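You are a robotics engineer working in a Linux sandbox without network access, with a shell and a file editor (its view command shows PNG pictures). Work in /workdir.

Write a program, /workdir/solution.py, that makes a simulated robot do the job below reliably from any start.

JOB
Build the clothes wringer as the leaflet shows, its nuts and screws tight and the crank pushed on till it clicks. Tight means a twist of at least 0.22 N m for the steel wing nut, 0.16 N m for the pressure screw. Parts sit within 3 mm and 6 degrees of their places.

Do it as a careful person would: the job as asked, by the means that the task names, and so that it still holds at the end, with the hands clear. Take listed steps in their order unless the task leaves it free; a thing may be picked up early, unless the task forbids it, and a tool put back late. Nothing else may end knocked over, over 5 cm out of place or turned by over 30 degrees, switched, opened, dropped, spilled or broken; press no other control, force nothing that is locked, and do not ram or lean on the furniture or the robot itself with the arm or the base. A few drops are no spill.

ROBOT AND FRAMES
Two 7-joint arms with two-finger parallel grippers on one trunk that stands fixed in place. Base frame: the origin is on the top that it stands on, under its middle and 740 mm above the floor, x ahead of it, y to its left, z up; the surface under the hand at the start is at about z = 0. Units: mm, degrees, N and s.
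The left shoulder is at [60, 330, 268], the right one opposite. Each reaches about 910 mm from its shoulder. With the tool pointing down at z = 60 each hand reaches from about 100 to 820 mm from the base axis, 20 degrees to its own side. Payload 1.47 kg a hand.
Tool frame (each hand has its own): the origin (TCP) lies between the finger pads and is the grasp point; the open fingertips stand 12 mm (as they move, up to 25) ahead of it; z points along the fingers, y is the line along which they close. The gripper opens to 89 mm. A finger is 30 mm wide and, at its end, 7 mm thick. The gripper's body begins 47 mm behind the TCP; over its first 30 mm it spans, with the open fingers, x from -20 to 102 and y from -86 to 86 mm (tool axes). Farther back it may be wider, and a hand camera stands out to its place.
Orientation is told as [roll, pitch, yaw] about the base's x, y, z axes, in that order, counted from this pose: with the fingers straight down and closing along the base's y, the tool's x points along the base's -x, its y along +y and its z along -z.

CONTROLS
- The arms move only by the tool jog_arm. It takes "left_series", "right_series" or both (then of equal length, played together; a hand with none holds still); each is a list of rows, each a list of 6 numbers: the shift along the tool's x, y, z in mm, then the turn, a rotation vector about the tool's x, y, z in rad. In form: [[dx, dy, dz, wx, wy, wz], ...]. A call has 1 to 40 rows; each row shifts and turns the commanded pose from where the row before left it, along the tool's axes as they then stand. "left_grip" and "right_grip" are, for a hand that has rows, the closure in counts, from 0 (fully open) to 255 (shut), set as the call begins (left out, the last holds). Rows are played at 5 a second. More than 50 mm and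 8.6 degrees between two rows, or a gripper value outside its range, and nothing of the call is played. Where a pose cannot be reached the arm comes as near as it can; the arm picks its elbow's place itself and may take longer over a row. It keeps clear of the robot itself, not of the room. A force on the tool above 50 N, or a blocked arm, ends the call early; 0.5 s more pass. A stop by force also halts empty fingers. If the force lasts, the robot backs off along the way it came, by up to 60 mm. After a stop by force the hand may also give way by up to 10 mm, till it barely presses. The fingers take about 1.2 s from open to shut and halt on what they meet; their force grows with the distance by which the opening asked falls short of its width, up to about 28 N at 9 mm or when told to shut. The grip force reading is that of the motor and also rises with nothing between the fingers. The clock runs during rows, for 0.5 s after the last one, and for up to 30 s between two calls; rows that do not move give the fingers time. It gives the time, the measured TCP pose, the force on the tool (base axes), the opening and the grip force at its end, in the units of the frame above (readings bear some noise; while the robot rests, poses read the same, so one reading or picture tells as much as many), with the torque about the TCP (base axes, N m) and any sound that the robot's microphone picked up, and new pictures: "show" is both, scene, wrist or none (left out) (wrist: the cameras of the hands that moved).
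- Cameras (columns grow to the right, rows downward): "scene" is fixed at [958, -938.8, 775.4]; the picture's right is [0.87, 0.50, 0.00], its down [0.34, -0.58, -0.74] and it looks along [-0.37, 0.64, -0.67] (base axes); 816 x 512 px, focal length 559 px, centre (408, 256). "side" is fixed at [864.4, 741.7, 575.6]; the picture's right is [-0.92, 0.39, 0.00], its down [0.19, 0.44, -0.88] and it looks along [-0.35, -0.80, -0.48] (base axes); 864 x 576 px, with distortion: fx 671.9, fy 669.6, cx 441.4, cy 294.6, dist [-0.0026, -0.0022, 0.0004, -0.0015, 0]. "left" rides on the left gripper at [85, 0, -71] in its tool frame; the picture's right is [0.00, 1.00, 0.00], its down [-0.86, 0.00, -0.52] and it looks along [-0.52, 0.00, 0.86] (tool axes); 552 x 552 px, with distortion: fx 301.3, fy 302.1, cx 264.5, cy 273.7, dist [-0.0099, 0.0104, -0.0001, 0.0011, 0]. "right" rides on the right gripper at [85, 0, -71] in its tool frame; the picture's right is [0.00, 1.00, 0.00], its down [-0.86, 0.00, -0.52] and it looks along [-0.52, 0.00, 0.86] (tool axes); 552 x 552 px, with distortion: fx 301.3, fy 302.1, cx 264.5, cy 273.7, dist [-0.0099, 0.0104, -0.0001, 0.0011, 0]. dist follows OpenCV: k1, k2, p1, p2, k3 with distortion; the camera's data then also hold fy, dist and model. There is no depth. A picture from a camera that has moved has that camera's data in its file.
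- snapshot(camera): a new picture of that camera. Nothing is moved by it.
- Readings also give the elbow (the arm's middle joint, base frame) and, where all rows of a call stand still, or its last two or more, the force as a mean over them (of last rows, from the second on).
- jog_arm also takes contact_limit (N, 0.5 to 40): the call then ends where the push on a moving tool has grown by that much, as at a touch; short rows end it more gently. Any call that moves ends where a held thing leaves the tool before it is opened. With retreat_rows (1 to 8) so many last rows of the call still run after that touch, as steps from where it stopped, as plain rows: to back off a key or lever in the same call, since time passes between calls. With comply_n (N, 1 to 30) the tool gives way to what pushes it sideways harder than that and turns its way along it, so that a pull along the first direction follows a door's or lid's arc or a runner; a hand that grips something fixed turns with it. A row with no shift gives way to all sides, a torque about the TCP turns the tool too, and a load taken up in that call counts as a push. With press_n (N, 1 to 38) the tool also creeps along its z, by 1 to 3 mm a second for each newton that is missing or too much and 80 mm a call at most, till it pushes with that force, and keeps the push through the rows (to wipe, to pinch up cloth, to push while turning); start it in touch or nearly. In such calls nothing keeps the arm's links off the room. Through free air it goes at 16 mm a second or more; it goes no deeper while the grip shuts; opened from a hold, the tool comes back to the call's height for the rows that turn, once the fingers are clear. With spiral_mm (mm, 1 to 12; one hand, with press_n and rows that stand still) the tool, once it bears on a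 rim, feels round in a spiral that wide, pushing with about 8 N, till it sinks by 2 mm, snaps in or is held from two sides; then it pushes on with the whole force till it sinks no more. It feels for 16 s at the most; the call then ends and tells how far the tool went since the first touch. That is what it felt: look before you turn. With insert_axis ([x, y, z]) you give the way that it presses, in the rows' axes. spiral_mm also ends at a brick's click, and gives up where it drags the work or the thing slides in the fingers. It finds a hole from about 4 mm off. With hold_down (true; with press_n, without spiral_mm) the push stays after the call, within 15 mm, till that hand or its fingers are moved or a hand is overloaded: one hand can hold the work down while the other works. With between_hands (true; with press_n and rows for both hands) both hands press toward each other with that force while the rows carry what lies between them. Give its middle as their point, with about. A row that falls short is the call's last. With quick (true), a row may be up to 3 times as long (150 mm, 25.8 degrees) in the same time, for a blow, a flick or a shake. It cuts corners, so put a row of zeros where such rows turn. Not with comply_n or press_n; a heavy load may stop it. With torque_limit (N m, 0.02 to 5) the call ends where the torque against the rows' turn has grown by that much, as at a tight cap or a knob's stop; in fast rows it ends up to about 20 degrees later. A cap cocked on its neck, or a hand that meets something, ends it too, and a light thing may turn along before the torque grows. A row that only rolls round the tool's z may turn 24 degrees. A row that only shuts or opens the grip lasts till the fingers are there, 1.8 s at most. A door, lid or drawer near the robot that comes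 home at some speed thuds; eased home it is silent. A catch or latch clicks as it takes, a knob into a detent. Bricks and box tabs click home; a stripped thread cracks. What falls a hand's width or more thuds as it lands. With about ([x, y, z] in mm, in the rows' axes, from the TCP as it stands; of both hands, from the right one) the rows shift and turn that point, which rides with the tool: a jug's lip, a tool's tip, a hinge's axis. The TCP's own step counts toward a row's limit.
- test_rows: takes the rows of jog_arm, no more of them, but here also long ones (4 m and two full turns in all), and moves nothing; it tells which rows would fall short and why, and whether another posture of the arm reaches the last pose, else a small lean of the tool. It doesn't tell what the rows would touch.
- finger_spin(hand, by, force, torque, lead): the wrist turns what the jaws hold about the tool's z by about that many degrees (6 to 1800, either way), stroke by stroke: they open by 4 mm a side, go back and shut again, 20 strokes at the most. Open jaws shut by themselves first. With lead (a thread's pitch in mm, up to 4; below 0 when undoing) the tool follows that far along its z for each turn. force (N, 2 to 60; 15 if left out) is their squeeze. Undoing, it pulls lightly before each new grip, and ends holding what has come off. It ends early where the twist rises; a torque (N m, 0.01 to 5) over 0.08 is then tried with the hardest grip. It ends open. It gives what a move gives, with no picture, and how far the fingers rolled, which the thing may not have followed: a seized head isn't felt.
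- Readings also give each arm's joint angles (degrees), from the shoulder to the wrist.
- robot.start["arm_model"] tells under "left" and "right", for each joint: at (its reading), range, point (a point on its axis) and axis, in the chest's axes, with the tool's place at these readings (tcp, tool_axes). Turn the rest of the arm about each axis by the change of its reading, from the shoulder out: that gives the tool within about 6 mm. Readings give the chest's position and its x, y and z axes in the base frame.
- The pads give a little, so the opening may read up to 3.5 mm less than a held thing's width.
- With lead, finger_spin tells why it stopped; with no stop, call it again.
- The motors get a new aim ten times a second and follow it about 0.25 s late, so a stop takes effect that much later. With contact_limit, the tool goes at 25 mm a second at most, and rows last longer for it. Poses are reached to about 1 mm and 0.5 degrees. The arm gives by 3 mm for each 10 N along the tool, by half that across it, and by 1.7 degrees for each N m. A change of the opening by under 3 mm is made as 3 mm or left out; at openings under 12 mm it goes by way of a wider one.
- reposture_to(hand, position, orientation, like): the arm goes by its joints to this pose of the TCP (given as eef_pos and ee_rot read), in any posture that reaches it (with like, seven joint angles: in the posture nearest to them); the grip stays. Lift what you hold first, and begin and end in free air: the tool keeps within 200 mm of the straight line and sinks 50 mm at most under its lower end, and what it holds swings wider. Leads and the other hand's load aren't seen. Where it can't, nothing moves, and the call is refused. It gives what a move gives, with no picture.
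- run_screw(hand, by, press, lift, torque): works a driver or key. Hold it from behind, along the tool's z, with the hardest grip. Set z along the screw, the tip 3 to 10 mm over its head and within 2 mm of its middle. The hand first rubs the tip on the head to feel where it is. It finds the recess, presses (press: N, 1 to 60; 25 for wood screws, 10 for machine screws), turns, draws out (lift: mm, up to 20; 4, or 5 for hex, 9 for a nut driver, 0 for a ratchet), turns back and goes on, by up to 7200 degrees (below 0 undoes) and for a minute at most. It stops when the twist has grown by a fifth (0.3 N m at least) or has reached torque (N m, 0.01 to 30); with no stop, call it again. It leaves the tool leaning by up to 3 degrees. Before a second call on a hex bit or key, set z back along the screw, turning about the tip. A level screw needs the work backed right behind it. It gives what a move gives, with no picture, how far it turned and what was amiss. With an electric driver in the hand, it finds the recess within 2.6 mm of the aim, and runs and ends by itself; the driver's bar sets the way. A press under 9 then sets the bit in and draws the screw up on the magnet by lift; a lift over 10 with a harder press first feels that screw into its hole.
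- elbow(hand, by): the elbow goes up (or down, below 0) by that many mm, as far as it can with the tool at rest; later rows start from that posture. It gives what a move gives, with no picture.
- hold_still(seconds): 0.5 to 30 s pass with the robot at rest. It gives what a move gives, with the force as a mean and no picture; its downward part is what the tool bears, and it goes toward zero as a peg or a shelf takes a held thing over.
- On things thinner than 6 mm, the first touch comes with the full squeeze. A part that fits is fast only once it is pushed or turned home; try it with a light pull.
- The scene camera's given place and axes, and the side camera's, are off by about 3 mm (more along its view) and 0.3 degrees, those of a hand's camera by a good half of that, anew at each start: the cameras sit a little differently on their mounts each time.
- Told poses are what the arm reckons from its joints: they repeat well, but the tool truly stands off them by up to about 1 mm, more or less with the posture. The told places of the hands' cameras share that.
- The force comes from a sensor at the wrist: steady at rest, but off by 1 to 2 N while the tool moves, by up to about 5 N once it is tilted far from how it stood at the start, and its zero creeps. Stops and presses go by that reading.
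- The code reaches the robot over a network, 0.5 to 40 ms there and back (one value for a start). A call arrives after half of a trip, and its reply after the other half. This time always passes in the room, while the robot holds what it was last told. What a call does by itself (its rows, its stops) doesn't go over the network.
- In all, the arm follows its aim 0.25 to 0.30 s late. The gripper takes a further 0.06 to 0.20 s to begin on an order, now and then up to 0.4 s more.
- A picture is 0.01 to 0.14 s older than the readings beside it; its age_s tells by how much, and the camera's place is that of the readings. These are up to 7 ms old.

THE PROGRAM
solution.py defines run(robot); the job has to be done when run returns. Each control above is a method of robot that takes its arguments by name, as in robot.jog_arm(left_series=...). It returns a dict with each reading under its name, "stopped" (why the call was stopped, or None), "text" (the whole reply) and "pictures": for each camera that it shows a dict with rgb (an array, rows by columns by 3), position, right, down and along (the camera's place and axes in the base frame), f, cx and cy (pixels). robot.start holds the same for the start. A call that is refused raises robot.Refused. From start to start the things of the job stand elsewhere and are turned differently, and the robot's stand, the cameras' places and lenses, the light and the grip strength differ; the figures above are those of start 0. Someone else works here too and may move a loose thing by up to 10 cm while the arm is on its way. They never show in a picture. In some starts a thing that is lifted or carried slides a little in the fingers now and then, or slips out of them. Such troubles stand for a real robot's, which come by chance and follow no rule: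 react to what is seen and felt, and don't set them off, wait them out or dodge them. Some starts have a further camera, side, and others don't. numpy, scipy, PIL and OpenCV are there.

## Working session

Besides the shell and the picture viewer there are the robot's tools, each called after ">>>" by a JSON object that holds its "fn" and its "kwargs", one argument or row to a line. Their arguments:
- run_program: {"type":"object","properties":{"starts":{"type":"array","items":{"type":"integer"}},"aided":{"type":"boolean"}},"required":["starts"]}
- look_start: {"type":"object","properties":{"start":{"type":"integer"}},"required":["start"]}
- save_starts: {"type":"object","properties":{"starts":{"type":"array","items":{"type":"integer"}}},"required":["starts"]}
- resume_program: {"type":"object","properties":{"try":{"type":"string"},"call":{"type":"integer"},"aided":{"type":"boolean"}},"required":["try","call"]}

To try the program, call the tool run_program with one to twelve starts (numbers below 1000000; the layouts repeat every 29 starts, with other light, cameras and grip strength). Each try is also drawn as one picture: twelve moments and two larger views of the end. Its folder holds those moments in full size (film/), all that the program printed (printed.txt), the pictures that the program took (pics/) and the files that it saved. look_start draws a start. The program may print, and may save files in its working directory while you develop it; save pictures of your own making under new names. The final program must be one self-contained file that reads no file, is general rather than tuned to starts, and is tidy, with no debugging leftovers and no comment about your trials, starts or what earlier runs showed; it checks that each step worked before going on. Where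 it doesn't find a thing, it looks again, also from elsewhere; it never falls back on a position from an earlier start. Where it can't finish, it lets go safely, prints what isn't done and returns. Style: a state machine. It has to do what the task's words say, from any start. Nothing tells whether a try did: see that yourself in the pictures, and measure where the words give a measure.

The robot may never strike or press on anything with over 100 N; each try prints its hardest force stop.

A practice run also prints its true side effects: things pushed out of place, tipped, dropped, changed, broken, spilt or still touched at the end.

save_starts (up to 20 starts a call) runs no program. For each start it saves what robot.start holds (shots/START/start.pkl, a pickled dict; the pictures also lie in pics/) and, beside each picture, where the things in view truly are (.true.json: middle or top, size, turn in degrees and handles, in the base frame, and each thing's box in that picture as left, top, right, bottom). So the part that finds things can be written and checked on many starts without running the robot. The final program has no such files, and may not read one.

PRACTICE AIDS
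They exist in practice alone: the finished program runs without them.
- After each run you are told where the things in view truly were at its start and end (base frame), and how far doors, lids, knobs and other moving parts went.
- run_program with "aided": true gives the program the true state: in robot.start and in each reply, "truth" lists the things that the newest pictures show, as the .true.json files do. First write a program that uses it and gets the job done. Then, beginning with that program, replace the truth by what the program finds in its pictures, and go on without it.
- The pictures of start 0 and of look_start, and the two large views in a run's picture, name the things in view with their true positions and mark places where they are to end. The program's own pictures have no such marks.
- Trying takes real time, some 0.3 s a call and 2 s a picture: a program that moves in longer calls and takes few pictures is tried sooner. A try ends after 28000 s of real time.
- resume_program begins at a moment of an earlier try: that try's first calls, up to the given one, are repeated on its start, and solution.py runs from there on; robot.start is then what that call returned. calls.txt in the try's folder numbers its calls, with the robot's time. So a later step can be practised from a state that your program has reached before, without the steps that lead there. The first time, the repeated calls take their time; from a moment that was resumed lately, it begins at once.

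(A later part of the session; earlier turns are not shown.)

View /workdir/pics/m.png

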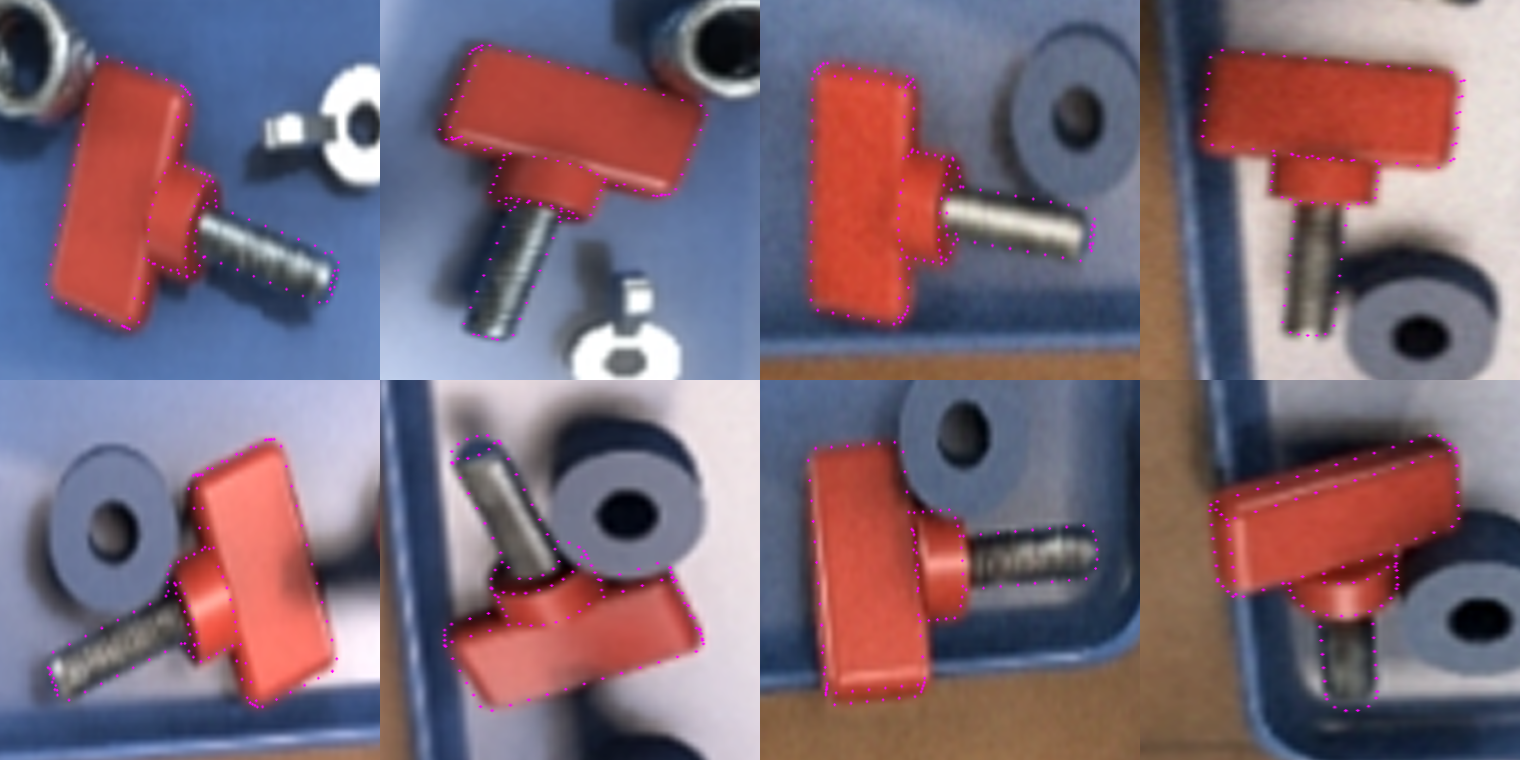

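```bash
cd /workdir/dev; ls; wc -l p*.py; cat build.py; cat x4.py
```

```text
build.py
crop.py
crops.py
e1.py
e2.py
e3.py
e4.py
e80.py
ed.py
ev1.py
ev2.py
ev3.py
ex1.py
ex2.py
ex_base.py
fake.py
frame.pkl
fz.sh
lay.py
lg.sh
lib.py
m2.py
m3.py
m4.py
m5.py
m6.py
m_frame.py
mfit.py
old1
old2
old3
p10_geom.py
p20_shape.py
p30_parts.py
p40_vision.py
p50_arm.py
p60_plan.py
p65_way.py
p70_job.py
show.py
st.py
t1.py
t10.py
t11.py
t12.py
t13.py
t14.py
t15.py
t16.py
t17.py
t18.py
t19.py
t2.py
t20.py
t21.py
t22.py
t23.py
t24.py
t25.py
t26.py
t27.py
t28.py
t3.py
t30.py
t31.py
t32.py
t33.py
t34.py
t35.py
t36.py
t37.py
t38.py
t39.py
t4.py
t40.py
t41.py
t42.py
t43.py
t44.py
t45.py
t46.py
t47.py
t48.py
t49.py
t5.py
t50.py
t51.py
t52.py
t53.py
t54.py
t55.py
t56.py
t57.py
t58.py
t59.py
t6.py
t60.py
t61.py
t62.py
t63.py
t7.py
t70.py
t71.py
t72.py
t73.py
t74.py
t75.py
t76.py
t77.py
t78.py
t79.py
t8.py
t80.py
t81.py
t82.py
t83.py
t84.py
t85.py
t9.py
tail.py
tools.py
why.py
x1.py
x2.py
x3.py
x4.py
x5.py
    81 p10_geom.py
   146 p20_shape.py
   145 p30_parts.py
   275 p40_vision.py
   228 p50_arm.py
   557 p60_plan.py
   205 p65_way.py
   543 p70_job.py
  2180 total
import sys,glob,argparse
a=argparse.ArgumentParser(); a.add_argument('--resume'); a.add_argument('--stop'); a.add_argument('--first'); a.add_argument('--extra'); a.add_argument('--skip',type=int,default=0); a.add_argument('--final',action='store_true'); a=a.parse_args()
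src='\n\n'.join(open(f).read().strip('\n')+'\n' for f in sorted(glob.glob('/workdir/dev/p[0-9][0-9]_*.py')))
if not a.final:
    res=None
    if a.resume: r,c=a.resume.split(':'); res=f'/workdir/runs/{r}/s{int(c):04d}.pkl'; open(res)
    src+=f"\nRESUME={res!r}; STOP={tuple(a.stop.split(':')) if a.stop else None!r}; FIRST={a.first!r}; SKIP={a.skip}\n"
    src+="STATES='wake find_frame survey choose search approach take carry insert try_beside thread tighten let_go grip_anew hang_crank rub_board measure_frame press_crank check recover finish give_up put_down'.split()\n"
    if a.extra: src+='\n'+open('/workdir/dev/'+a.extra).read()
    src+=open('/workdir/dev/tail.py').read()
compile(src,'solution.py','exec'); open('/workdir/solution.py','w').write(src); print(len(src.split('\n')),'lines')
T_MAX = 2600
```

```bash
cd /workdir/dev; for f in p10_geom p20_shape p30_parts p40_vision p50_arm p60_plan p65_way p70_job; do echo "=== $f"; diff ../dev_bak_026/$f.py $f.py; done
```

```text
=== p10_geom
=== p20_shape
=== p30_parts
95a96
> SOCKET = Shape([Cylinder((0, 0), 11, 2, 0, 19)], spacing=4)
=== p40_vision
152a153,157
> def in_axes(doubt, rotation):
>     """A doubt along and about the rotation's axes, told in the axes in which the rotation is given."""
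>     return np.sqrt(np.kron(np.eye(2), rotation ** 2) @ doubt ** 2)
> 
> 
=== p50_arm
=== p60_plan
56a57
>     turn: np.ndarray = None
60c61,68
<         return [pose((0, 0, rest)) for rest in self.rests]
---
>         return [pose((0, 0, rest), self.turn) for rest in self.rests]
> 
> 
> def on_its_side(rests, period, usual, doubt, found):
>     """A sort of thing that has toppled toward -y, with its doubt and grips given as it then lies."""
>     turn = rot(X, 90)
>     return Kind(0, rests, period, usual, in_axes(doubt, turn.T),
>                 [Grip(pose(rotation=turn.T) @ grip.pose, grip.width, grip.cost) for grip in found], turn)
94a103,113
> TOPPLED = {
>     'screw': on_its_side((12,), 360, 0.55, spread(4, 4, 4, 8, 15, 6), (
>         about([(0, -41, 0)], grips(X, 36, [(0, -5, 0), (0, -1.5, 1), (12, -3, 2)], rolls=(0, 12, -12, 24, -24)))
>         + about([(0, -41, 0)], grips(Y, 18, [(25, -5, 3), (25, -1.5, 4)]))
>         + about([(0, -25, 0)], grips(Y, 50, [(0, -4, 3), (10, -4, 4)]))
>         + about([(0, -5, 0), (0, 2, 0)], grips(X, 8, [(0, -2, 3)], (0, 12), (0, 20, -20)))
>         + about([(0, -32, 0)], grips(X, 36, [(0, -6, 0), (0, -3.5, 1)], (40, 46, 52), (0, 12, -12))))),
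>     'spring': on_its_side((12.4,), 180, 0.42, spread(3, 3, 1, 0.5, 0.01, 7), about([(0, -12, 0)], (
>         grips(X, 17.5, [(0, -5, 0), (14, -5, 2)]) + grips(Y, 24, [(0, -5, 3), (11, -5, 4)])
>         + grips(X, 17.5, [(0, -6.5, 0)], (55,))))),
> }
159c178,179
<     return Step(kind, kind, [place], (22,), (2, 2), lands=6, lasting=False)
---
>     rims, play = ((SOCKET.high[2],), (1, 1)) if kind == 'screw' else ((22,), (2, 2))
>     return Step(kind, kind, [place], rims, play, lands=8, fall=6 * (tilt_of(place) > 45), lasting=False)
198a219,226
>     @property
>     def toppled(self):
>         return self.kind in TOPPLED and tilt_of(self.pose) > 45
> 
>     @property
>     def sort(self):
>         return (TOPPLED if self.toppled else KINDS)[self.kind]
> 
224a253
>     sockets: where the screws stood at first.
230c259,260
<         self.frame, self.things, self.trays, self.doubted, self.failed = np.eye(4), [], {}, [], []
---
>         self.frame, self.things, self.trays = np.eye(4), [], {}
>         self.sockets, self.doubted, self.failed = [], [], []
298c328,329
<         return clearance(hand, tool, self.solids(but) + self.tray_solids()) > margin
---
>         sockets = [(SOCKET, socket) for socket in self.sockets]
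>         return clearance(hand, tool, self.solids(but) + self.tray_solids() + sockets) > margin
309,310c340,341
<     def sightings(self, view, kinds, centre, half_span):
<         """The likeliest poses of some kinds of thing in a picture, each with its likeness as a share of the usual."""
---
>     def sightings(self, view, centre, half_span, toppled=False):
>         """The likeliest poses of the missing parts in a picture, each with its likeness as a share of the usual."""
312,314c343,345
<         for kind in kinds:
<             sort, shape = KINDS[kind], SHAPES[kind]
<             for lying in sort.lyings:
---
>         for kind, sort in [*KINDS.items(), *(TOPPLED.items() if toppled else ())]:
>             shape = SHAPES[kind]
>             for lying in sort.lyings if kind in self.missing() else ():
319c350
<                         doubts = sum(other.kind == kind and gap(other.pose, where)[0] < 12 for other in self.doubted)
---
>                         doubts = sum(other.sort is sort and gap(other.pose, where)[0] < 12 for other in self.doubted)
326c357
<         sort, others = KINDS[thing.kind], self.solids(thing)
---
>         sort, others = thing.sort, self.solids(thing)
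338c369,370
<         shape, doubt = thing.shape, np.minimum(KINDS[thing.kind].doubt, spread(9, 9, 0.1, 0.1, 0.1, 9))
---
>         shape, lying = thing.shape, thing.pose if thing.toppled else flat(*thing.pose[:3, 3], yaw_of(thing.pose))
>         doubt = np.minimum(thing.sort.doubt, in_axes(spread(9, 9, 0.1, 0.1, 0.1, 9), thing.sort.lyings[0][:3, :3].T))
343c375
<         *levels, on_rim = (flat(*thing.pose[:2, 3], floor - shape.low[2], yaw_of(thing.pose))
---
>         *levels, on_rim = (shifted(lying, Z * (floor - apply(lying, shape.corners)[:, 2].min()))
384a417,420
> def downward(tool):
>     return tool[2, 2] < -0.55
> 
> 
400c436
<     if tool[2, 2] > -0.55 or not all(bench.reachable(arm, at) for at in (way[0], way[-1])):
---
>     if not downward(tool) or not all(bench.reachable(arm, at) for at in (way[0], way[-1])):
418c454
<     if outside[2, 2] > -0.55 or not all(bench.reachable(arm, at) for at in (outside, tool(0))):
---
>     if not all(bench.reachable(arm, at) for at in (outside, tool(0))):
434,437c470,475
<     for thing, arm, grip in itertools.product(things, arms, KINDS[step.kind].grips):
<         cost = grip.cost + strain(arm, thing.pose @ grip.pose) + bench.ill_luck(thing.pose @ grip.pose)
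<         options += [(cost + strain(arm, bench.frame @ goal @ grip.pose) + tilt_of(inverse(step.goals[0]) @ goal) / 6,
<                      thing, arm, grip, goal) for goal in step.goals]
---
>     for thing, grip in [(thing, grip) for thing in things for grip in thing.sort.grips]:
>         tool, goals = thing.pose @ grip.pose, [goal for goal in step.goals if downward(goal @ grip.pose)]
>         for arm in arms if goals and downward(tool) else ():
>             cost = grip.cost + strain(arm, tool) + bench.ill_luck(tool)
>             options += [(cost + strain(arm, bench.frame @ goal @ grip.pose) + tilt_of(inverse(step.goals[0]) @ goal) / 6,
>                          thing, arm, grip, goal) for goal in goals]
453a492,498
> def open_spots(bench, size):
>     """Level poses on the large trays' floors, if a part of this size fits there, and on the table."""
>     floors = [tray @ pose((x, y, TRAY_FLOOR)) for side, tray in sorted(bench.trays.items()) if side and size < 150
>               for y in (38, -40) for x in ((0, 45, -45) if size < 60 else (0,))]
>     return floors + [flat(*(bench.frame[:2, 3] - (back, 200)), 0, 0) for back in (150, 185)]
> 
> 
455,456c500,503
<     """Where a part can be laid down to be taken anew: on a tray's ribs or floor, or on the table."""
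<     shape, trays = SHAPES[kind], [(side, tray) for side, tray in sorted(bench.trays.items()) if side]
---
>     """Where a part can be put down to be taken anew: in its socket, on a tray's ribs, or in the open."""
>     if kind == 'screw':
>         return [socket @ turn for socket in bench.sockets for turn in turned(0, 0, 0, 30)]
>     shape = SHAPES[kind]
458,465c505,508
<     yaws = (90, 270) if size > 150 else range(0, max(KINDS[kind].period, 90), 90)
<     places = [flat(*(bench.frame[:2, 3] - (back, 200)), 0, yaw) for back in (150, 185) for yaw in yaws]
<     if kind == 'board':
<         places = [tray @ flat(0, y, TRAY_RIBS, yaw) for side, tray in trays
<                   for y in ((37, -32) if side > 0 else (100,)) for yaw in (0, 180)] + places
<     elif size < 150:
<         places = [tray @ flat(x, y, TRAY_FLOOR, yaw) for _, tray in trays for y in (38, -40)
<                   for x in ((0, 45, -45) if size < 60 else (0,)) for yaw in yaws] + places
---
>     yaws = (90, 270) if size > 150 else range(0, 360 if kind in TOPPLED else KINDS[kind].period, 90)
>     places = [tray @ flat(0, y, TRAY_RIBS, yaw) for side, tray in sorted(bench.trays.items()) if side and kind == 'board'
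>               for y in ((37, -32) if side > 0 else (100,)) for yaw in (0, 180)]
>     places += [spot @ flat(0, 0, 0, yaw) for spot in open_spots(bench, size) for yaw in yaws]
468a512,517
> def lying_places(bench, kind):
>     """Where a toppled part can be laid in the open, to be stood up from there."""
>     return [spot @ turn @ TOPPLED[kind].lyings[0]
>             for spot in open_spots(bench, 60) for turn in turned(0, 0, -TRAY_FLOOR, 30)]
> 
> 
477c526
<     return any(pick_opening(bench, arm, thing, grip) for arm in arms for grip in KINDS[thing.kind].grips)
---
>     return any(pick_opening(bench, arm, thing, grip) for arm in arms for grip in thing.sort.grips)
480,482c529,531
< def lay_aside(bench, arms, thing, helps):
<     """A step that lays a part down where that helps, with the part and the plan; or None."""
<     for place in sorted(resting_places(bench, thing.kind), key=lambda place: gap(place, thing.pose)[1] // 45):
---
> def lay_aside(bench, arms, thing, places, helps):
>     """A step that puts a part down at one of the places where that helps, with the part and the plan; or None."""
>     for place in sorted(places(bench, thing.kind), key=lambda place: gap(place, thing.pose)[1] // 45):
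493,496c542,546
<     """Lays one of the parts where it can be taken to its place, or else a neighbour out of the hand's way."""
<     for thing in things:
<         found = can_take(bench, arms, thing) and lay_aside(
<             bench, arms, thing, lambda: make_plan(bench, arms, [thing], step))
---
>     """Puts one of the parts where it can be taken to its place, or else a neighbour out of the hand's way."""
>     for thing in [thing for thing in things if can_take(bench, arms, thing)]:
>         make_ready = functools.partial(lay_aside, bench, arms, thing, resting_places,
>                                        functools.partial(make_plan, bench, arms, [thing], step))
>         found = make_ready() or thing.toppled and lay_aside(bench, arms, thing, lying_places, make_ready)
504c554
<                 bench, arms, other, lambda: can_take(bench, arms, thing))
---
>                 bench, arms, other, resting_places, lambda: can_take(bench, arms, thing))
=== p65_way
=== p70_job
3c3
< PATIENCE = 11
---
> PATIENCE, CARRIES = 11, 3
133c133
<                 sightings += bench.sightings(view, bench.missing(), spot[:2], 220)
---
>                 sightings += bench.sightings(view, spot[:2], 220)
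134a135
>         bench.sockets = [screw.pose for screw in bench.loose('screw')]
150c151
<         self.bench.take_in(self.bench.sightings(view, self.bench.missing(), spots[index][:2], 190))
---
>         self.bench.take_in(self.bench.sightings(view, spots[index][:2], 190, toppled=True))
232c233
<         (shape, held), into = self.arm.load, np.kron(np.eye(2), self.plan.grip.pose[:3, :3] ** 2)
---
>         (shape, held), axes = self.arm.load, self.plan.grip.pose[:3, :3]
235c236
<             return track(view, shape, view.tool @ held, np.sqrt(into @ doubt ** 2), self.bench.wringer())
---
>             return track(view, shape, view.tool @ held, in_axes(doubt, axes), self.bench.wringer())
238c239
<         if self.step.long or self.step.kind == 'crank':
---
>         if self.step.long or self.step.kind == 'crank' or self.thing.toppled:
240c241
<             if swung_likely > max(likely + 0.1, 0.6 * KINDS[self.step.kind].usual):
---
>             if swung_likely > max(likely + 0.1, 0.6 * self.thing.sort.usual):
275a277,280
>         end = self.bench.frame @ self.plan.goal @ inverse(arm.load[1])
>         if step.aslant and self.setbacks < 3 and not self.bench.room_for(end, self.plan.grip.width, self.thing, 0):
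>             self.carries = CARRIES
>             raise Setback(f'the {step.name} lies askew in the fingers')
517c522
<         if step.lasting and (not self.frame_known or self.carries >= 3 or self.setbacks >= PATIENCE):
---
>         if step.lasting and (not self.frame_known or self.carries >= CARRIES or self.setbacks >= PATIENCE):
```

```bash
cd /workdir/dev; cat p60_plan.py
```

```text
# ---------------------------------------------------------------- how parts are taken and where they go

@dataclass(eq=False)
class Grip:
    """The tool's pose in a part's axes, the part's width there, and how reluctantly the grip is chosen."""
    pose: np.ndarray
    width: float
    cost: float


def grips(closing, width, places, pitches=(0,), rolls=(0,)):
    """Grips closing along the part's x or y, for each (offset, fingertip height, cost), pitch and roll."""
    aside, found = np.cross(Z, closing), []
    for (offset, height, cost), pitch, roll, sign in itertools.product(places, pitches, rolls, SIDES):
        for side, way in itertools.product(SIDES if offset else (1,), SIDES if pitch else (1,)):
            fingers = rot(closing, way * pitch) @ -Z
            axes = np.array([np.cross(sign * closing, fingers), sign * closing, fingers]).T
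            tip = aside * side * offset + Z * (height + 15.5 * np.sin(np.radians(pitch)))
            tool = pose(rotation=rot(aside, roll)) @ pose(tip - fingers * fingertip(width), axes)
            hidden = offset and inverse(tool)[0, 3] < 0
            found.append(Grip(tool, width, cost + pitch / 12 + 0.6 * hidden))
    return found


def about(middles, found):
    """The same grips about other middles."""
    return [Grip(pose(middle) @ grip.pose, grip.width, grip.cost) for middle in middles for grip in found]


def reaching(closing, width, offset, height, cost):
    """Grips that come in aslant from one side, for a part that stands close to a taller one."""
    return [grip for grip in grips(closing, width, [(offset, height, cost)], (25,))
            if np.linalg.norm(grip.pose[:2, 3]) > offset]


def crank_grips():
    """The crank is held by its arm, aslant, so that it can be turned from lying to hanging.

    Held from straight above, it can only be laid elsewhere.
    """
    aslant = [grip for along, pitch in ((32, 14), (32, 22), (32, 30), (34, 38), (36, 45))
              for grip in about([(0, along, 0)], grips(X, 10, [(0, -7, along / 30 - pitch / 12)], (pitch,)))]
    return ([grip for grip in aslant if grip.pose[1, 2] > 0]
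            + about([(0, 40, 0)], grips(X, 10, [(0, -6, 2)], rolls=(9, -9)))
            + about([(36, 70.3, 0)], grips(Y, 22, [(0, -6, 3)])))


@dataclass
class Kind:
    """A sort of thing: how many there are, how it lies and looks, and how it can be held."""
    count: int
    rests: tuple
    period: float
    usual: float
    doubt: np.ndarray
    grips: list
    turn: np.ndarray = None

    @property
    def lyings(self):
        return [pose((0, 0, rest), self.turn) for rest in self.rests]


def on_its_side(rests, period, usual, doubt, found):
    """A sort of thing that has toppled toward -y, with its doubt and grips given as it then lies."""
    turn = rot(X, 90)
    return Kind(0, rests, period, usual, in_axes(doubt, turn.T),
                [Grip(pose(rotation=turn.T) @ grip.pose, grip.width, grip.cost) for grip in found], turn)


PAN_GRIPS = (grips(Y, 50, [(22, -1, 0), (22, 3.5, 1)], (0, 10)) + grips(Y, 50, [(0, 3.5, 2), (50, 3.5, 3)])
             + about([(0, side * 23.8, 0) for side in SIDES], grips(Y, 1.5, [(15, 0, 4), (15, 3.5, 5), (55, 3.5, 7)])))
ROLLER_GRIPS = (grips(Y, 40, [(22, -9, 0), (30, -9, 0.5), (0, -9, 0)], (0, 14))
                + grips(Y, 40, [(0, -5, 2), (25, -5, 2), (50, -7, 4)]))
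BOARD_GRIPS = (grips(Y, 45.6, [(20, -7.5, 0), (0, -7.5, 0.3), (40, -7.5, 1)], rolls=(13.5, -13.5))
               + grips(Y, 44, [(0, -4.5, 1), (25, -4.5, 1.5), (0, -2.5, 2), (50, -3.5, 2.5), (80, -3.5, 4)]))
SADDLE_GRIPS = (grips(X, 33, [(15, -8, 0), (0, -8, 0.5)], (0, 12))
                + [grip for yaw in (0, 45, 90, 135) for grip in grips(rot(Z, yaw) @ X, 8, [(0, 3, 2), (10, 3, 3)])])
BEARING_GRIPS = (grips(X, 33, [(15, 1, 0), (0, 1, 1)], (0, 12)) + grips(X, 33, [(15, 4.5, 2), (24, 1, 3)])
                 + grips(Y, 38, [(0, 1, 2), (15, 1, 3), (0, 4.5, 3)]))
SPRING_GRIPS = [grip for yaw in range(0, 180, 30)
                for grip in grips(rot(Z, yaw) @ X, 17.5, [(0, 17.5, 0.5 * bool(yaw % 90)), (9, 17.5, 3)])
                + reaching(rot(Z, yaw) @ X, 17.5, 8, 6, 3)]
NUT_GRIPS = (grips(Y, 3.5, [(0, 11, 0), (0, 13.8, 2), (18, 13.8, 3)]) + grips(X, 36, [(0, 13.8, 3), (10, 13.8, 4)])
             + reaching(Y, 3.5, 14, 6, 4))
KINDS = {
    'frame': Kind(1, (0,), 180, 0.46, spread(12, 5, 0.7, 0.2, 0.2, 1.5), []),
    'beam': Kind(1, (22, 10), 180, 1.0, spread(5, 3, 2, 2, 0.7, 1),
                 grips(Y, 54, [(20, -5, 0), (0, -5, 0.3)], (0, 10)) + grips(Y, 54, [(0, -2, 2), (45, -5, 3)])),
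    'board': Kind(2, (20, 8), 180, 0.88, spread(6, 4, 3, 7, 2, 1.5), BOARD_GRIPS),
    'bar': Kind(1, (20, 8), 180, 0.77, spread(5, 3, 2, 2, 0.7, 1),
                grips(Y, 32, [(20, -6, 0), (0, -6, 0.3), (0, -3, 1.5), (45, -4, 3)], (0, 10))),
    'crank roller': Kind(1, (24,), 360, 0.63, spread(6, 3, 1.5, 0.01, 0.7, 1), ROLLER_GRIPS),
    'plain roller': Kind(1, (24,), 180, 0.78, spread(6, 3, 1.5, 0.01, 0.7, 1), ROLLER_GRIPS),
    'pan': Kind(1, (14,), 180, 0.55, spread(6, 3, 1.5, 1, 0.7, 1), PAN_GRIPS),
    'crank': Kind(1, (14.7,), 360, 0.6, spread(3, 3, 1, 1, 1, 2), crank_grips()),
    'saddle': Kind(2, (18,), 180, 0.41, spread(2.5, 2.5, 1, 1.5, 1.5, 5), SADDLE_GRIPS),
    'bearing': Kind(2, (14,), 180, 0.42, spread(2.5, 2.5, 1, 1.5, 1.5, 5), BEARING_GRIPS),
    'screw': Kind(2, (4,), 180, 0.42, spread(3, 3, 1, 1, 1, 6), grips(Y, 7.4, [(0, 36, 0)])),
    'nut': Kind(2, (4,), 180, 0.43, spread(2, 2, 1, 1, 1, 7), NUT_GRIPS),
    'spring': Kind(2, (4,), 1, 0.63, spread(2, 2, 1, 1, 1, 0.01), SPRING_GRIPS),
}
TOPPLED = {
    'screw': on_its_side((12,), 360, 0.55, spread(4, 4, 4, 8, 15, 6), (
        about([(0, -41, 0)], grips(X, 36, [(0, -5, 0), (0, -1.5, 1), (12, -3, 2)], rolls=(0, 12, -12, 24, -24)))
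        + about([(0, -41, 0)], grips(Y, 18, [(25, -5, 3), (25, -1.5, 4)]))
        + about([(0, -25, 0)], grips(Y, 50, [(0, -4, 3), (10, -4, 4)]))
        + about([(0, -5, 0), (0, 2, 0)], grips(X, 8, [(0, -2, 3)], (0, 12), (0, 20, -20)))
        + about([(0, -32, 0)], grips(X, 36, [(0, -6, 0), (0, -3.5, 1)], (40, 46, 52), (0, 12, -12))))),
    'spring': on_its_side((12.4,), 180, 0.42, spread(3, 3, 1, 0.5, 0.01, 7), about([(0, -12, 0)], (
        grips(X, 17.5, [(0, -5, 0), (14, -5, 2)]) + grips(Y, 24, [(0, -5, 3), (11, -5, 4)])
        + grips(X, 17.5, [(0, -6.5, 0)], (55,))))),
}


@dataclass
class Step:
    """A leaflet step for one part or, if it is not lasting, a step that only lays the part down.

    goals: the poses, in the frame's axes, at which the hand may leave the part.
    rims: how far out from there, along the way in, the part passes edges on which it can catch.
    play: by how much it may be off along x and y and still pass them.
    lands: how near to its goal it has to come before it bears on something.
    fall: from how high it may be let slide home where the hand can't follow it.
    sway: how far it is swayed lengthwise once it has entered, to find guides on which it must not drag.
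    twist, pitch: the torque that makes it tight, and how far it sinks with a turn.
    """
    name: str
    kind: str
    goals: list
    rims: tuple
    play: tuple
    lands: float = 2.5
    fall: float = 0.0
    sway: float = 0.0
    twist: float = 0.0
    pitch: float = 0.0
    lasting: bool = True

    @property
    def long(self):
        return bool(np.ptp(SHAPES[self.kind].corners) > 150)

    @property
    def aslant(self):
        return self.lasting and self.kind in ('board', 'crank')

    def axes(self, goal):
        """Turns the part's axes so that z points back along the way in; a tipped board comes in half as slanted."""
        if self.aslant and self.kind == 'crank':
            return pose(rotation=rot(Y, 90))
        return pose(rotation=rot(unit(np.cross(Z, goal[2, :3])), tilt_of(goal) / (2 if self.aslant else 1)))

    def before(self, goal, height):
        """A goal drawn back along the way in."""
        return goal @ pose(self.axes(goal)[:3, 2] * height)

    def standoff(self, tool):
        """From where the hand comes to a pose at the frame, and to where it leaves."""
        return tool @ pose((0, 0, -55)) if self.aslant else shifted(tool, Z * 25)


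def turned(x, y, z, by):
    return [flat(x, y, z, yaw) for yaw in range(0, 360, by)]


def tipped_board(side):
    """A board goes onto its pins tipped outward over the brackets' ends, to make room for the hand."""
    return [pose((0, side * 52.2, 72 + 15.8 * np.tan(np.radians(tip))), rot(X, -side * tip)) @ goal
            for tip in (20, 21, 22) for goal in turned(0, 0, 6, 180)]


def crank_at(x, swing=0):
    return pose((x, 0, 110), rot(X, swing - 90))


def laying_down(kind, place):
    rims, play = ((SOCKET.high[2],), (1, 1)) if kind == 'screw' else ((22,), (2, 2))
    return Step(kind, kind, [place], rims, play, lands=8, fall=6 * (tilt_of(place) > 45), lasting=False)


ENDS = (('right', -1), ('left', 1))
BEAM_SEAT = pose((0, 0, 192))
CRANK_ON, CRANK_HOME = 167.0, 162.0
STEPS = [
    Step('drip pan', 'pan', turned(0, 0, 22, 180), (172, 167, 4), (2, 2), sway=1.6),
    *[Step(f'{name} bearing', 'bearing', turned(end * POST, 0, 66, 180), (128, 124.5), (0.8, 0.8), fall=80)
      for name, end in ENDS],
    Step('plain roller', 'plain roller', turned(0, 0, 70, 180), (134, 26, 11), (1.5, 1.2), lands=6),
    Step('crank roller', 'crank roller', turned(0, 0, 110, 360), (94, 88, 80, 74), (1.5, 0.8), lands=7),
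    *[Step(f'{name} saddle', 'saddle', turned(end * POST, 0, 136.3, 180), (61.7, 57.7), (0.8, 0.6), fall=52)
      for name, end in ENDS],
    *[Step(f'{name} spring', 'spring', turned(end * POST, 0, 138, 30), (46,), (3, 3), fall=35)
      for name, end in ENDS],
    Step('pressure bar', 'bar', turned(0, 0, 168.5, 180), (21.5,), (1, 0.6), lands=4),
    Step('top beam', 'beam', turned(0, 0, 192, 180), (24,), (0.7, 0.7), lands=3),
    *[Step(f'{name} wing nut', 'nut', turned(end * POST, -end * 20, 200, 30), (8,), (1, 1),
           lands=15, twist=0.22, pitch=1.0) for name, end in ENDS],
    *[Step(f'{name} pressure screw', 'screw', turned(end * 58, 0, 175, 30), (25, 8), (1, 1),
           lands=17, twist=0.16, pitch=1.25) for name, end in ENDS],
    *[Step(f'{name} feed board', 'board', tipped_board(side), (8,), (1, 1), lands=3)
      for name, side in (('near', 1), ('far', -1))],
    Step('crank', 'crank', [crank_at(CRANK_ON, swing) for swing in range(0, 33, 8)], (14.6, 11), (0.9, 0.9), lands=4),
]


@dataclass(eq=False)
class Thing:
    """Something that has been seen, in these views. Once it is built in, `seat` is its pose in the frame's axes."""
    kind: str
    pose: np.ndarray
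    seat: np.ndarray = None
    views: tuple = ()

    @property
    def shape(self):
        return SHAPES[self.kind]

    @property
    def toppled(self):
        return self.kind in TOPPLED and tilt_of(self.pose) > 45

    @property
    def sort(self):
        return (TOPPLED if self.toppled else KINDS)[self.kind]


@dataclass
class Plan:
    """Which arm takes a part by which grip, opened how wide, to which goal, and how far above it lets go."""
    arm: object
    grip: Grip
    opening: float
    goal: np.ndarray
    release: float


def clearance(shape, where, others):
    """The least gap between a shape and the others, negative where they overlap; at most 8 mm."""
    least = 8.0
    for other, there in others:
        for a, b, into in ((shape, other, inverse(there) @ where), (other, shape, inverse(where) @ there)):
            points = apply(into, a.skin)
            points = points[np.all((points > b.low - least) & (points < b.high + least), 1)]
            if len(points):
                least = min(least, float(b.depth(points).min()))
    return least


class Bench:
    """What is known of the table: the frame, the parts and the room around them.

    sockets: where the screws stood at first.
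    doubted: sightings that came to nothing.
    failed: poses of the tool at which a grip did not work out.
    """

    def __init__(self):
        self.frame, self.things, self.trays = np.eye(4), [], {}
        self.sockets, self.doubted, self.failed = [], [], []

    def set_frame(self, frame):
        self.frame = frame
        for thing in self.things:
            if thing.seat is not None:
                thing.pose = frame @ thing.seat

    def loose(self, kind=None):
        return [thing for thing in self.things if thing.seat is None and kind in (None, thing.kind)]

    def missing(self):
        kinds = [thing.kind for thing in self.things] + ['frame']
        return [kind for kind, sort in KINDS.items() if kinds.count(kind) < sort.count]

    def built(self, but=None):
        return [(thing.shape, thing.pose) for thing in self.things if thing.seat is not None and thing is not but]

    def wringer(self, but=None):
        return [(FRAME, self.frame)] + self.built(but)

    def solids(self, but=None):
        return [(FRAME, self.frame)] + [(thing.shape, thing.pose) for thing in self.things if thing is not but]

    def tray_solids(self):
        return [(LARGE_TRAY if side else SMALL_TRAY, where) for side, where in self.trays.items()]

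    def ill_luck(self, tool):
        """A cost for gripping where, and as, it has failed before."""
        return sum(1 + (angle < 20) for distance, angle in (gap(tool, other) for other in self.failed) if distance < 15)

    def hidden(self, thing, eye):
        """The share of a thing's edges that the wringer hides from an eye."""
        points = apply(thing.pose, thing.shape.seen(apply(inverse(thing.pose), eye))[0])
        return float(np.mean(np.any([shape.blocks(apply(inverse(where), eye), apply(inverse(where), points), 0.3)
                                     for shape, where in self.wringer(thing)], 0)))

    def add_tray(self, view, side, centre):
        """Fits a tray to the blue in a picture: a large one on either side, the small one ahead."""
        axis, shape = np.arange(-230.0, 231), LARGE_TRAY if side else SMALL_TRAY
        ground = np.dstack([*np.meshgrid(centre[0] + axis, centre[1] + axis), np.full((461, 461), 14.0)])
        blue, brush = (sample(view.paint('blue'), view.project(ground)) > 0.5).astype(np.uint8), np.ones((3, 3))
        blue = cv2.morphologyEx(cv2.morphologyEx(blue, cv2.MORPH_CLOSE, brush), cv2.MORPH_OPEN, brush)
        for outline in cv2.findContours(blue, cv2.RETR_EXTERNAL, cv2.CHAIN_APPROX_SIMPLE)[0]:
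            middle, size, yaw = cv2.minAreaRect(outline)
            if np.allclose(sorted(size), sorted(2 * shape.high[:2]), atol=20):
                self.trays[side] = flat(*(np.add(centre, middle) - 230), 0, wrap(yaw, 90) + 180 * (side < 0))

    def leaflet(self, points):
        """The height of the room that is left to the leaflet on its stand, beside and behind the frame."""
        foot = min(self.frame[0, 3] - 110, 340)
        beside = (points[:, 1] > self.frame[1, 3] - 30) & (points[:, 0] > 90)
        return np.where(beside, np.clip((foot - points[:, 0]) * 1.8, 0, 275), 0)

    def ceiling(self, points):
        """The height above which points can be moved about freely."""
        x, y, _ = np.abs(apply(inverse(self.frame), points)).T
        peak = max(where[2, 3] + shape.high[2] + (45 if shape is SHAPES['beam'] else 20)
                   for shape, where in self.wringer())
        top = np.where((x < 160) & (y < 55), peak, np.where((x < 250) & (y < 100), 135, 75))
        return np.maximum(top, self.leaflet(points + (-20, 20, 0)) + 15)

    def room_for(self, tool, opening, but, margin):
        """Whether the hand at this pose keeps clear of the table, the room and all parts but one."""
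        hand = hand_shape(int(round(opening)))
        skin = apply(tool, hand.skin)
        if np.any(skin[:, 2] < self.leaflet(skin) + 1.5) or skin[:, 1].max() > self.frame[1, 3] + 620:
            return False
        sockets = [(SOCKET, socket) for socket in self.sockets]
        return clearance(hand, tool, self.solids(but) + self.tray_solids() + sockets) > margin

    def reachable(self, arm, tool):
        """Whether the arm reaches a pose with its wrist and forearm clear of the wringer and the leaflet."""
        angles = arm.chain.solve(tool)
        if angles is None:
            return False
        balls = arm.chain.links(angles)
        return (np.all(balls[:, 2] > self.leaflet(balls - X * 10))
                and all(shape.depth(apply(inverse(where), balls)).min() > 45 for shape, where in self.wringer()))

    def sightings(self, view, centre, half_span, toppled=False):
        """The likeliest poses of the missing parts in a picture, each with its likeness as a share of the usual."""
        found, others = [], self.wringer()
        for kind, sort in [*KINDS.items(), *(TOPPLED.items() if toppled else ())]:
            shape = SHAPES[kind]
            for lying in sort.lyings if kind in self.missing() else ():
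                for score, guess in sweep(view, shape, lying, centre, half_span, sort.period, 6):
                    if score > 0.1 and not self.leaflet(guess[None, :3, 3]) > 25:
                        where, likely = track(view, shape, guess, sort.doubt, others)
                        shown = np.mean(view.shows(apply(where, shape.skin), others))
                        doubts = sum(other.sort is sort and gap(other.pose, where)[0] < 12 for other in self.doubted)
                        likely *= min(1.0, 0.3 + shown) * 0.65 ** doubts / sort.usual
                        found.append((likely, Thing(kind, where, views=(view,))))
        return found

    def measure(self, thing, view):
        """Fits a loose part to a new picture and, unless it has moved, to the earlier ones; gives its likeness."""
        sort, others = thing.sort, self.solids(thing)
        alone, jointly = (track(view, thing.shape, thing.pose, sort.doubt, others, earlier)
                          for earlier in ((), thing.views))
        moved = alone[1] > jointly[1] + 0.2 * sort.usual
        where, likely = alone if moved else jointly
        if likely > 0.5 * sort.usual:
            thing.pose, thing.views = where, (view,) if moved else (*thing.views[-2:], view)
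            self.settle(thing)
        return likely / sort.usual

    def settle(self, thing):
        """A part that is seen about level with the table, or a tray's floor, ribs or rim, is taken to lie on it."""
        shape, lying = thing.shape, thing.pose if thing.toppled else flat(*thing.pose[:3, 3], yaw_of(thing.pose))
        doubt = np.minimum(thing.sort.doubt, in_axes(spread(9, 9, 0.1, 0.1, 0.1, 9), thing.sort.lyings[0][:3, :3].T))

        def miss(level):
            return np.abs(apply(level, shape.corners) - apply(thing.pose, shape.corners))[:, 2].max()

        *levels, on_rim = (shifted(lying, Z * (floor - apply(lying, shape.corners)[:, 2].min()))
                           for floor in (0, TRAY_FLOOR, TRAY_RIBS, TRAY_RIM))
        levels = [level for level in levels if clearance(shape, shifted(level, Z), self.tray_solids()) > -0.5]
        level = min(levels or [on_rim], key=miss)
        if miss(level) < 3 + np.ptp(shape.corners) / 100 / len(thing.views) ** 2:
            thing.pose = refine(thing.views, shape, level, level, doubt, self.solids(thing), (4, 3, 2.5, 2))

    def review(self, view):
        """Forgets the loose parts that a picture no longer shows where they were."""
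        for thing in self.loose():
            shown = np.mean(view.shows(apply(thing.pose, thing.shape.corners), self.wringer()))
            if shown > 0.9 and self.measure(thing, view) < 0.5:
                self.things.remove(thing)

    def take_in(self, sightings):
        """Adds the sightings that are still missing and overlap nothing known: clear ones and plain kinds first."""
        def rank(sighting):
            return sighting[0] < 0.75, list(KINDS).index(sighting[1].kind), -sighting[0]

        for likely, thing in sorted(sightings, key=rank):
            if thing.kind in self.missing() and likely > 0.6 and not self.occupied(thing):
                self.things.append(thing)
                self.settle(thing)

    def occupied(self, thing):
        def within(a, here, b, there):
            points = apply(inverse(there) @ here, a.skin)
            inside = np.all((points[:, :2] > b.low[:2]) & (points[:, :2] < b.high[:2]), 1)
            return np.mean(inside & (b.depth(points) < 5))
        return any(max(within(thing.shape, thing.pose, *other), within(*other, thing.shape, thing.pose)) > 0.15
                   for other in self.solids(thing))


def strain(arm, tool):
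    """How awkward a pose is: far out, across the table, leaning back toward the wall, or near the wrist's stop."""
    wound = arm.chain.winding(tool)
    across = max(0.0, -np.sign(arm.chain.shoulder[1]) * tool[1, 3])
    cramped = max(0.0, 460 - np.hypot(*(apply(tool, (0, 0, -247)) - arm.chain.shoulder)[:2])) * (arm.side == 'left')
    far = max(0.0, arm.chain.stretch(tool) - 0.8)
    return (far * 12) ** 2 + across / 200 + cramped / 60 + (abs(wound - 180) / 160) ** 4


def downward(tool):
    return tool[2, 2] < -0.55


def parting_opening(grip):
    return max(grip.width + 6, 13.0)


def hover(arm, tool):
    """Where the hand waits over a grip: drawn in toward the shoulder if the arm is nearly stretched."""
    above = shifted(tool @ pose((0, 0, -30)), Z * 70)
    inward = unit((arm.chain.shoulder - above[:3, 3]) * (1, 1, 0))
    return shifted(above, inward * 650 * max(0.0, arm.chain.stretch(above) - 0.95))


def pick_opening(bench, arm, thing, grip):
    """The widest useful opening with which the hand gets at a part by this grip, or None."""
    tool = thing.pose @ grip.pose
    way = [tool, tool @ pose((0, 0, -30)), shifted(tool @ pose((0, 0, -30)), Z * 35), hover(arm, tool)]
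    if not downward(tool) or not all(bench.reachable(arm, at) for at in (way[0], way[-1])):
        return None
    for spare in (14, 10, 6) if bench.room_for(tool, grip.width, thing, 1.2) else ():
        opening = float(np.clip(grip.width + spare, 13, 88))
        if all(bench.room_for(at, opening, thing, 1.2) for at in way):
            return opening
    return None


def release_height(bench, arm, thing, grip, goal, step):
    """The least height above a goal at which the hand can let go of the part, or None."""
    def tool(height):
        return bench.frame @ step.before(goal, height) @ grip.pose

    def free(at, opening=parting_opening(grip)):
        return bench.room_for(at, opening, thing, 1.2)

    outside = step.standoff(tool(step.rims[0] + 4))
    if not all(bench.reachable(arm, at) for at in (outside, tool(0))):
        return None
    centred = grip.width < 10 and np.allclose(grip.pose[:2, 2:], 0)
    if step.twist and not (centred and 290 < arm.chain.winding(outside) < 335):
        return None
    for lift in np.arange(0, step.fall + 1, 1.0 if step.fall < 40 else 3.0):
        if free(tool(lift)):
            opening = grip.width if step.aslant else parting_opening(grip)
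            clear = all(free(tool(height), opening) for height in np.arange(step.rims[0] + 6, lift, -15))
            return float(lift) if clear and free(outside) and free(shifted(outside, Z * 40)) else None
    return None


def make_plan(bench, arms, things, step):
    """The easiest way to take one of the parts straight to its place: the part and the plan, or None."""
    options = []
    for thing, grip in [(thing, grip) for thing in things for grip in thing.sort.grips]:
        tool, goals = thing.pose @ grip.pose, [goal for goal in step.goals if downward(goal @ grip.pose)]
        for arm in arms if goals and downward(tool) else ():
            cost = grip.cost + strain(arm, tool) + bench.ill_luck(tool)
            options += [(cost + strain(arm, bench.frame @ goal @ grip.pose) + tilt_of(inverse(step.goals[0]) @ goal) / 6,
                         thing, arm, grip, goal) for goal in goals]
    best, lowest, openings, releases = None, np.inf, {}, {}
    for cost, thing, arm, grip, goal in sorted(options, key=lambda option: option[0]):
        if cost >= lowest:
            break
        taking, leaving = (thing, arm, grip), (arm, grip.width, *np.round(goal @ grip.pose, 2).flat)
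        if taking not in openings:
            openings[taking] = pick_opening(bench, arm, thing, grip)
        if openings[taking] and leaving not in releases:
            releases[leaving] = release_height(bench, arm, thing, grip, goal, step)
        if openings[taking] and releases[leaving] is not None:
            cost += releases[leaving] / 25 + (grip.width + 14 - openings[taking]) / 6
            if cost < lowest:
                best, lowest = (thing, Plan(arm, grip, openings[taking], goal, releases[leaving])), cost
    return best


def open_spots(bench, size):
    """Level poses on the large trays' floors, if a part of this size fits there, and on the table."""
    floors = [tray @ pose((x, y, TRAY_FLOOR)) for side, tray in sorted(bench.trays.items()) if side and size < 150
              for y in (38, -40) for x in ((0, 45, -45) if size < 60 else (0,))]
    return floors + [flat(*(bench.frame[:2, 3] - (back, 200)), 0, 0) for back in (150, 185)]


def resting_places(bench, kind):
    """Where a part can be put down to be taken anew: in its socket, on a tray's ribs, or in the open."""
    if kind == 'screw':
        return [socket @ turn for socket in bench.sockets for turn in turned(0, 0, 0, 30)]
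    shape = SHAPES[kind]
    foot, size = pose(-np.r_[(shape.low + shape.high)[:2] / 2, shape.low[2]]), np.ptp(shape.corners)
    yaws = (90, 270) if size > 150 else range(0, 360 if kind in TOPPLED else KINDS[kind].period, 90)
    places = [tray @ flat(0, y, TRAY_RIBS, yaw) for side, tray in sorted(bench.trays.items()) if side and kind == 'board'
              for y in ((37, -32) if side > 0 else (100,)) for yaw in (0, 180)]
    places += [spot @ flat(0, 0, 0, yaw) for spot in open_spots(bench, size) for yaw in yaws]
    return [place @ foot for place in places if clearance(shape, shifted(place @ foot, Z), bench.tray_solids()) > 0]


def lying_places(bench, kind):
    """Where a toppled part can be laid in the open, to be stood up from there."""
    return [spot @ turn @ TOPPLED[kind].lyings[0]
            for spot in open_spots(bench, 60) for turn in turned(0, 0, -TRAY_FLOOR, 30)]


@contextlib.contextmanager
def supposing(thing, where):
    now, thing.pose = thing.pose, where
    yield
    thing.pose = now


def can_take(bench, arms, thing):
    return any(pick_opening(bench, arm, thing, grip) for arm in arms for grip in thing.sort.grips)


def lay_aside(bench, arms, thing, places, helps):
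    """A step that puts a part down at one of the places where that helps, with the part and the plan; or None."""
    for place in sorted(places(bench, thing.kind), key=lambda place: gap(place, thing.pose)[1] // 45):
        if clearance(thing.shape, place, bench.solids(thing)) > 5:
            step = laying_down(thing.kind, inverse(bench.frame) @ place)
            found = make_plan(bench, arms, [thing], step)
            with supposing(thing, place):
                if found and helps():
                    return step, *found
    return None


def make_detour(bench, arms, things, step):
    """Puts one of the parts where it can be taken to its place, or else a neighbour out of the hand's way."""
    for thing in [thing for thing in things if can_take(bench, arms, thing)]:
        make_ready = functools.partial(lay_aside, bench, arms, thing, resting_places,
                                       functools.partial(make_plan, bench, arms, [thing], step))
        found = make_ready() or thing.toppled and lay_aside(bench, arms, thing, lying_places, make_ready)
        if found:
            return found
    for thing, other in itertools.product(things, bench.loose()):
        if other is not thing and other.kind != 'screw' and gap(thing.pose, other.pose)[0] < 160:
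            with supposing(other, shifted(other.pose, -Z * 500)):
                hinders = can_take(bench, arms, thing)
            found = hinders and not can_take(bench, arms, thing) and lay_aside(
                bench, arms, other, resting_places, lambda: can_take(bench, arms, thing))
            if found:
                return found
    return None
```

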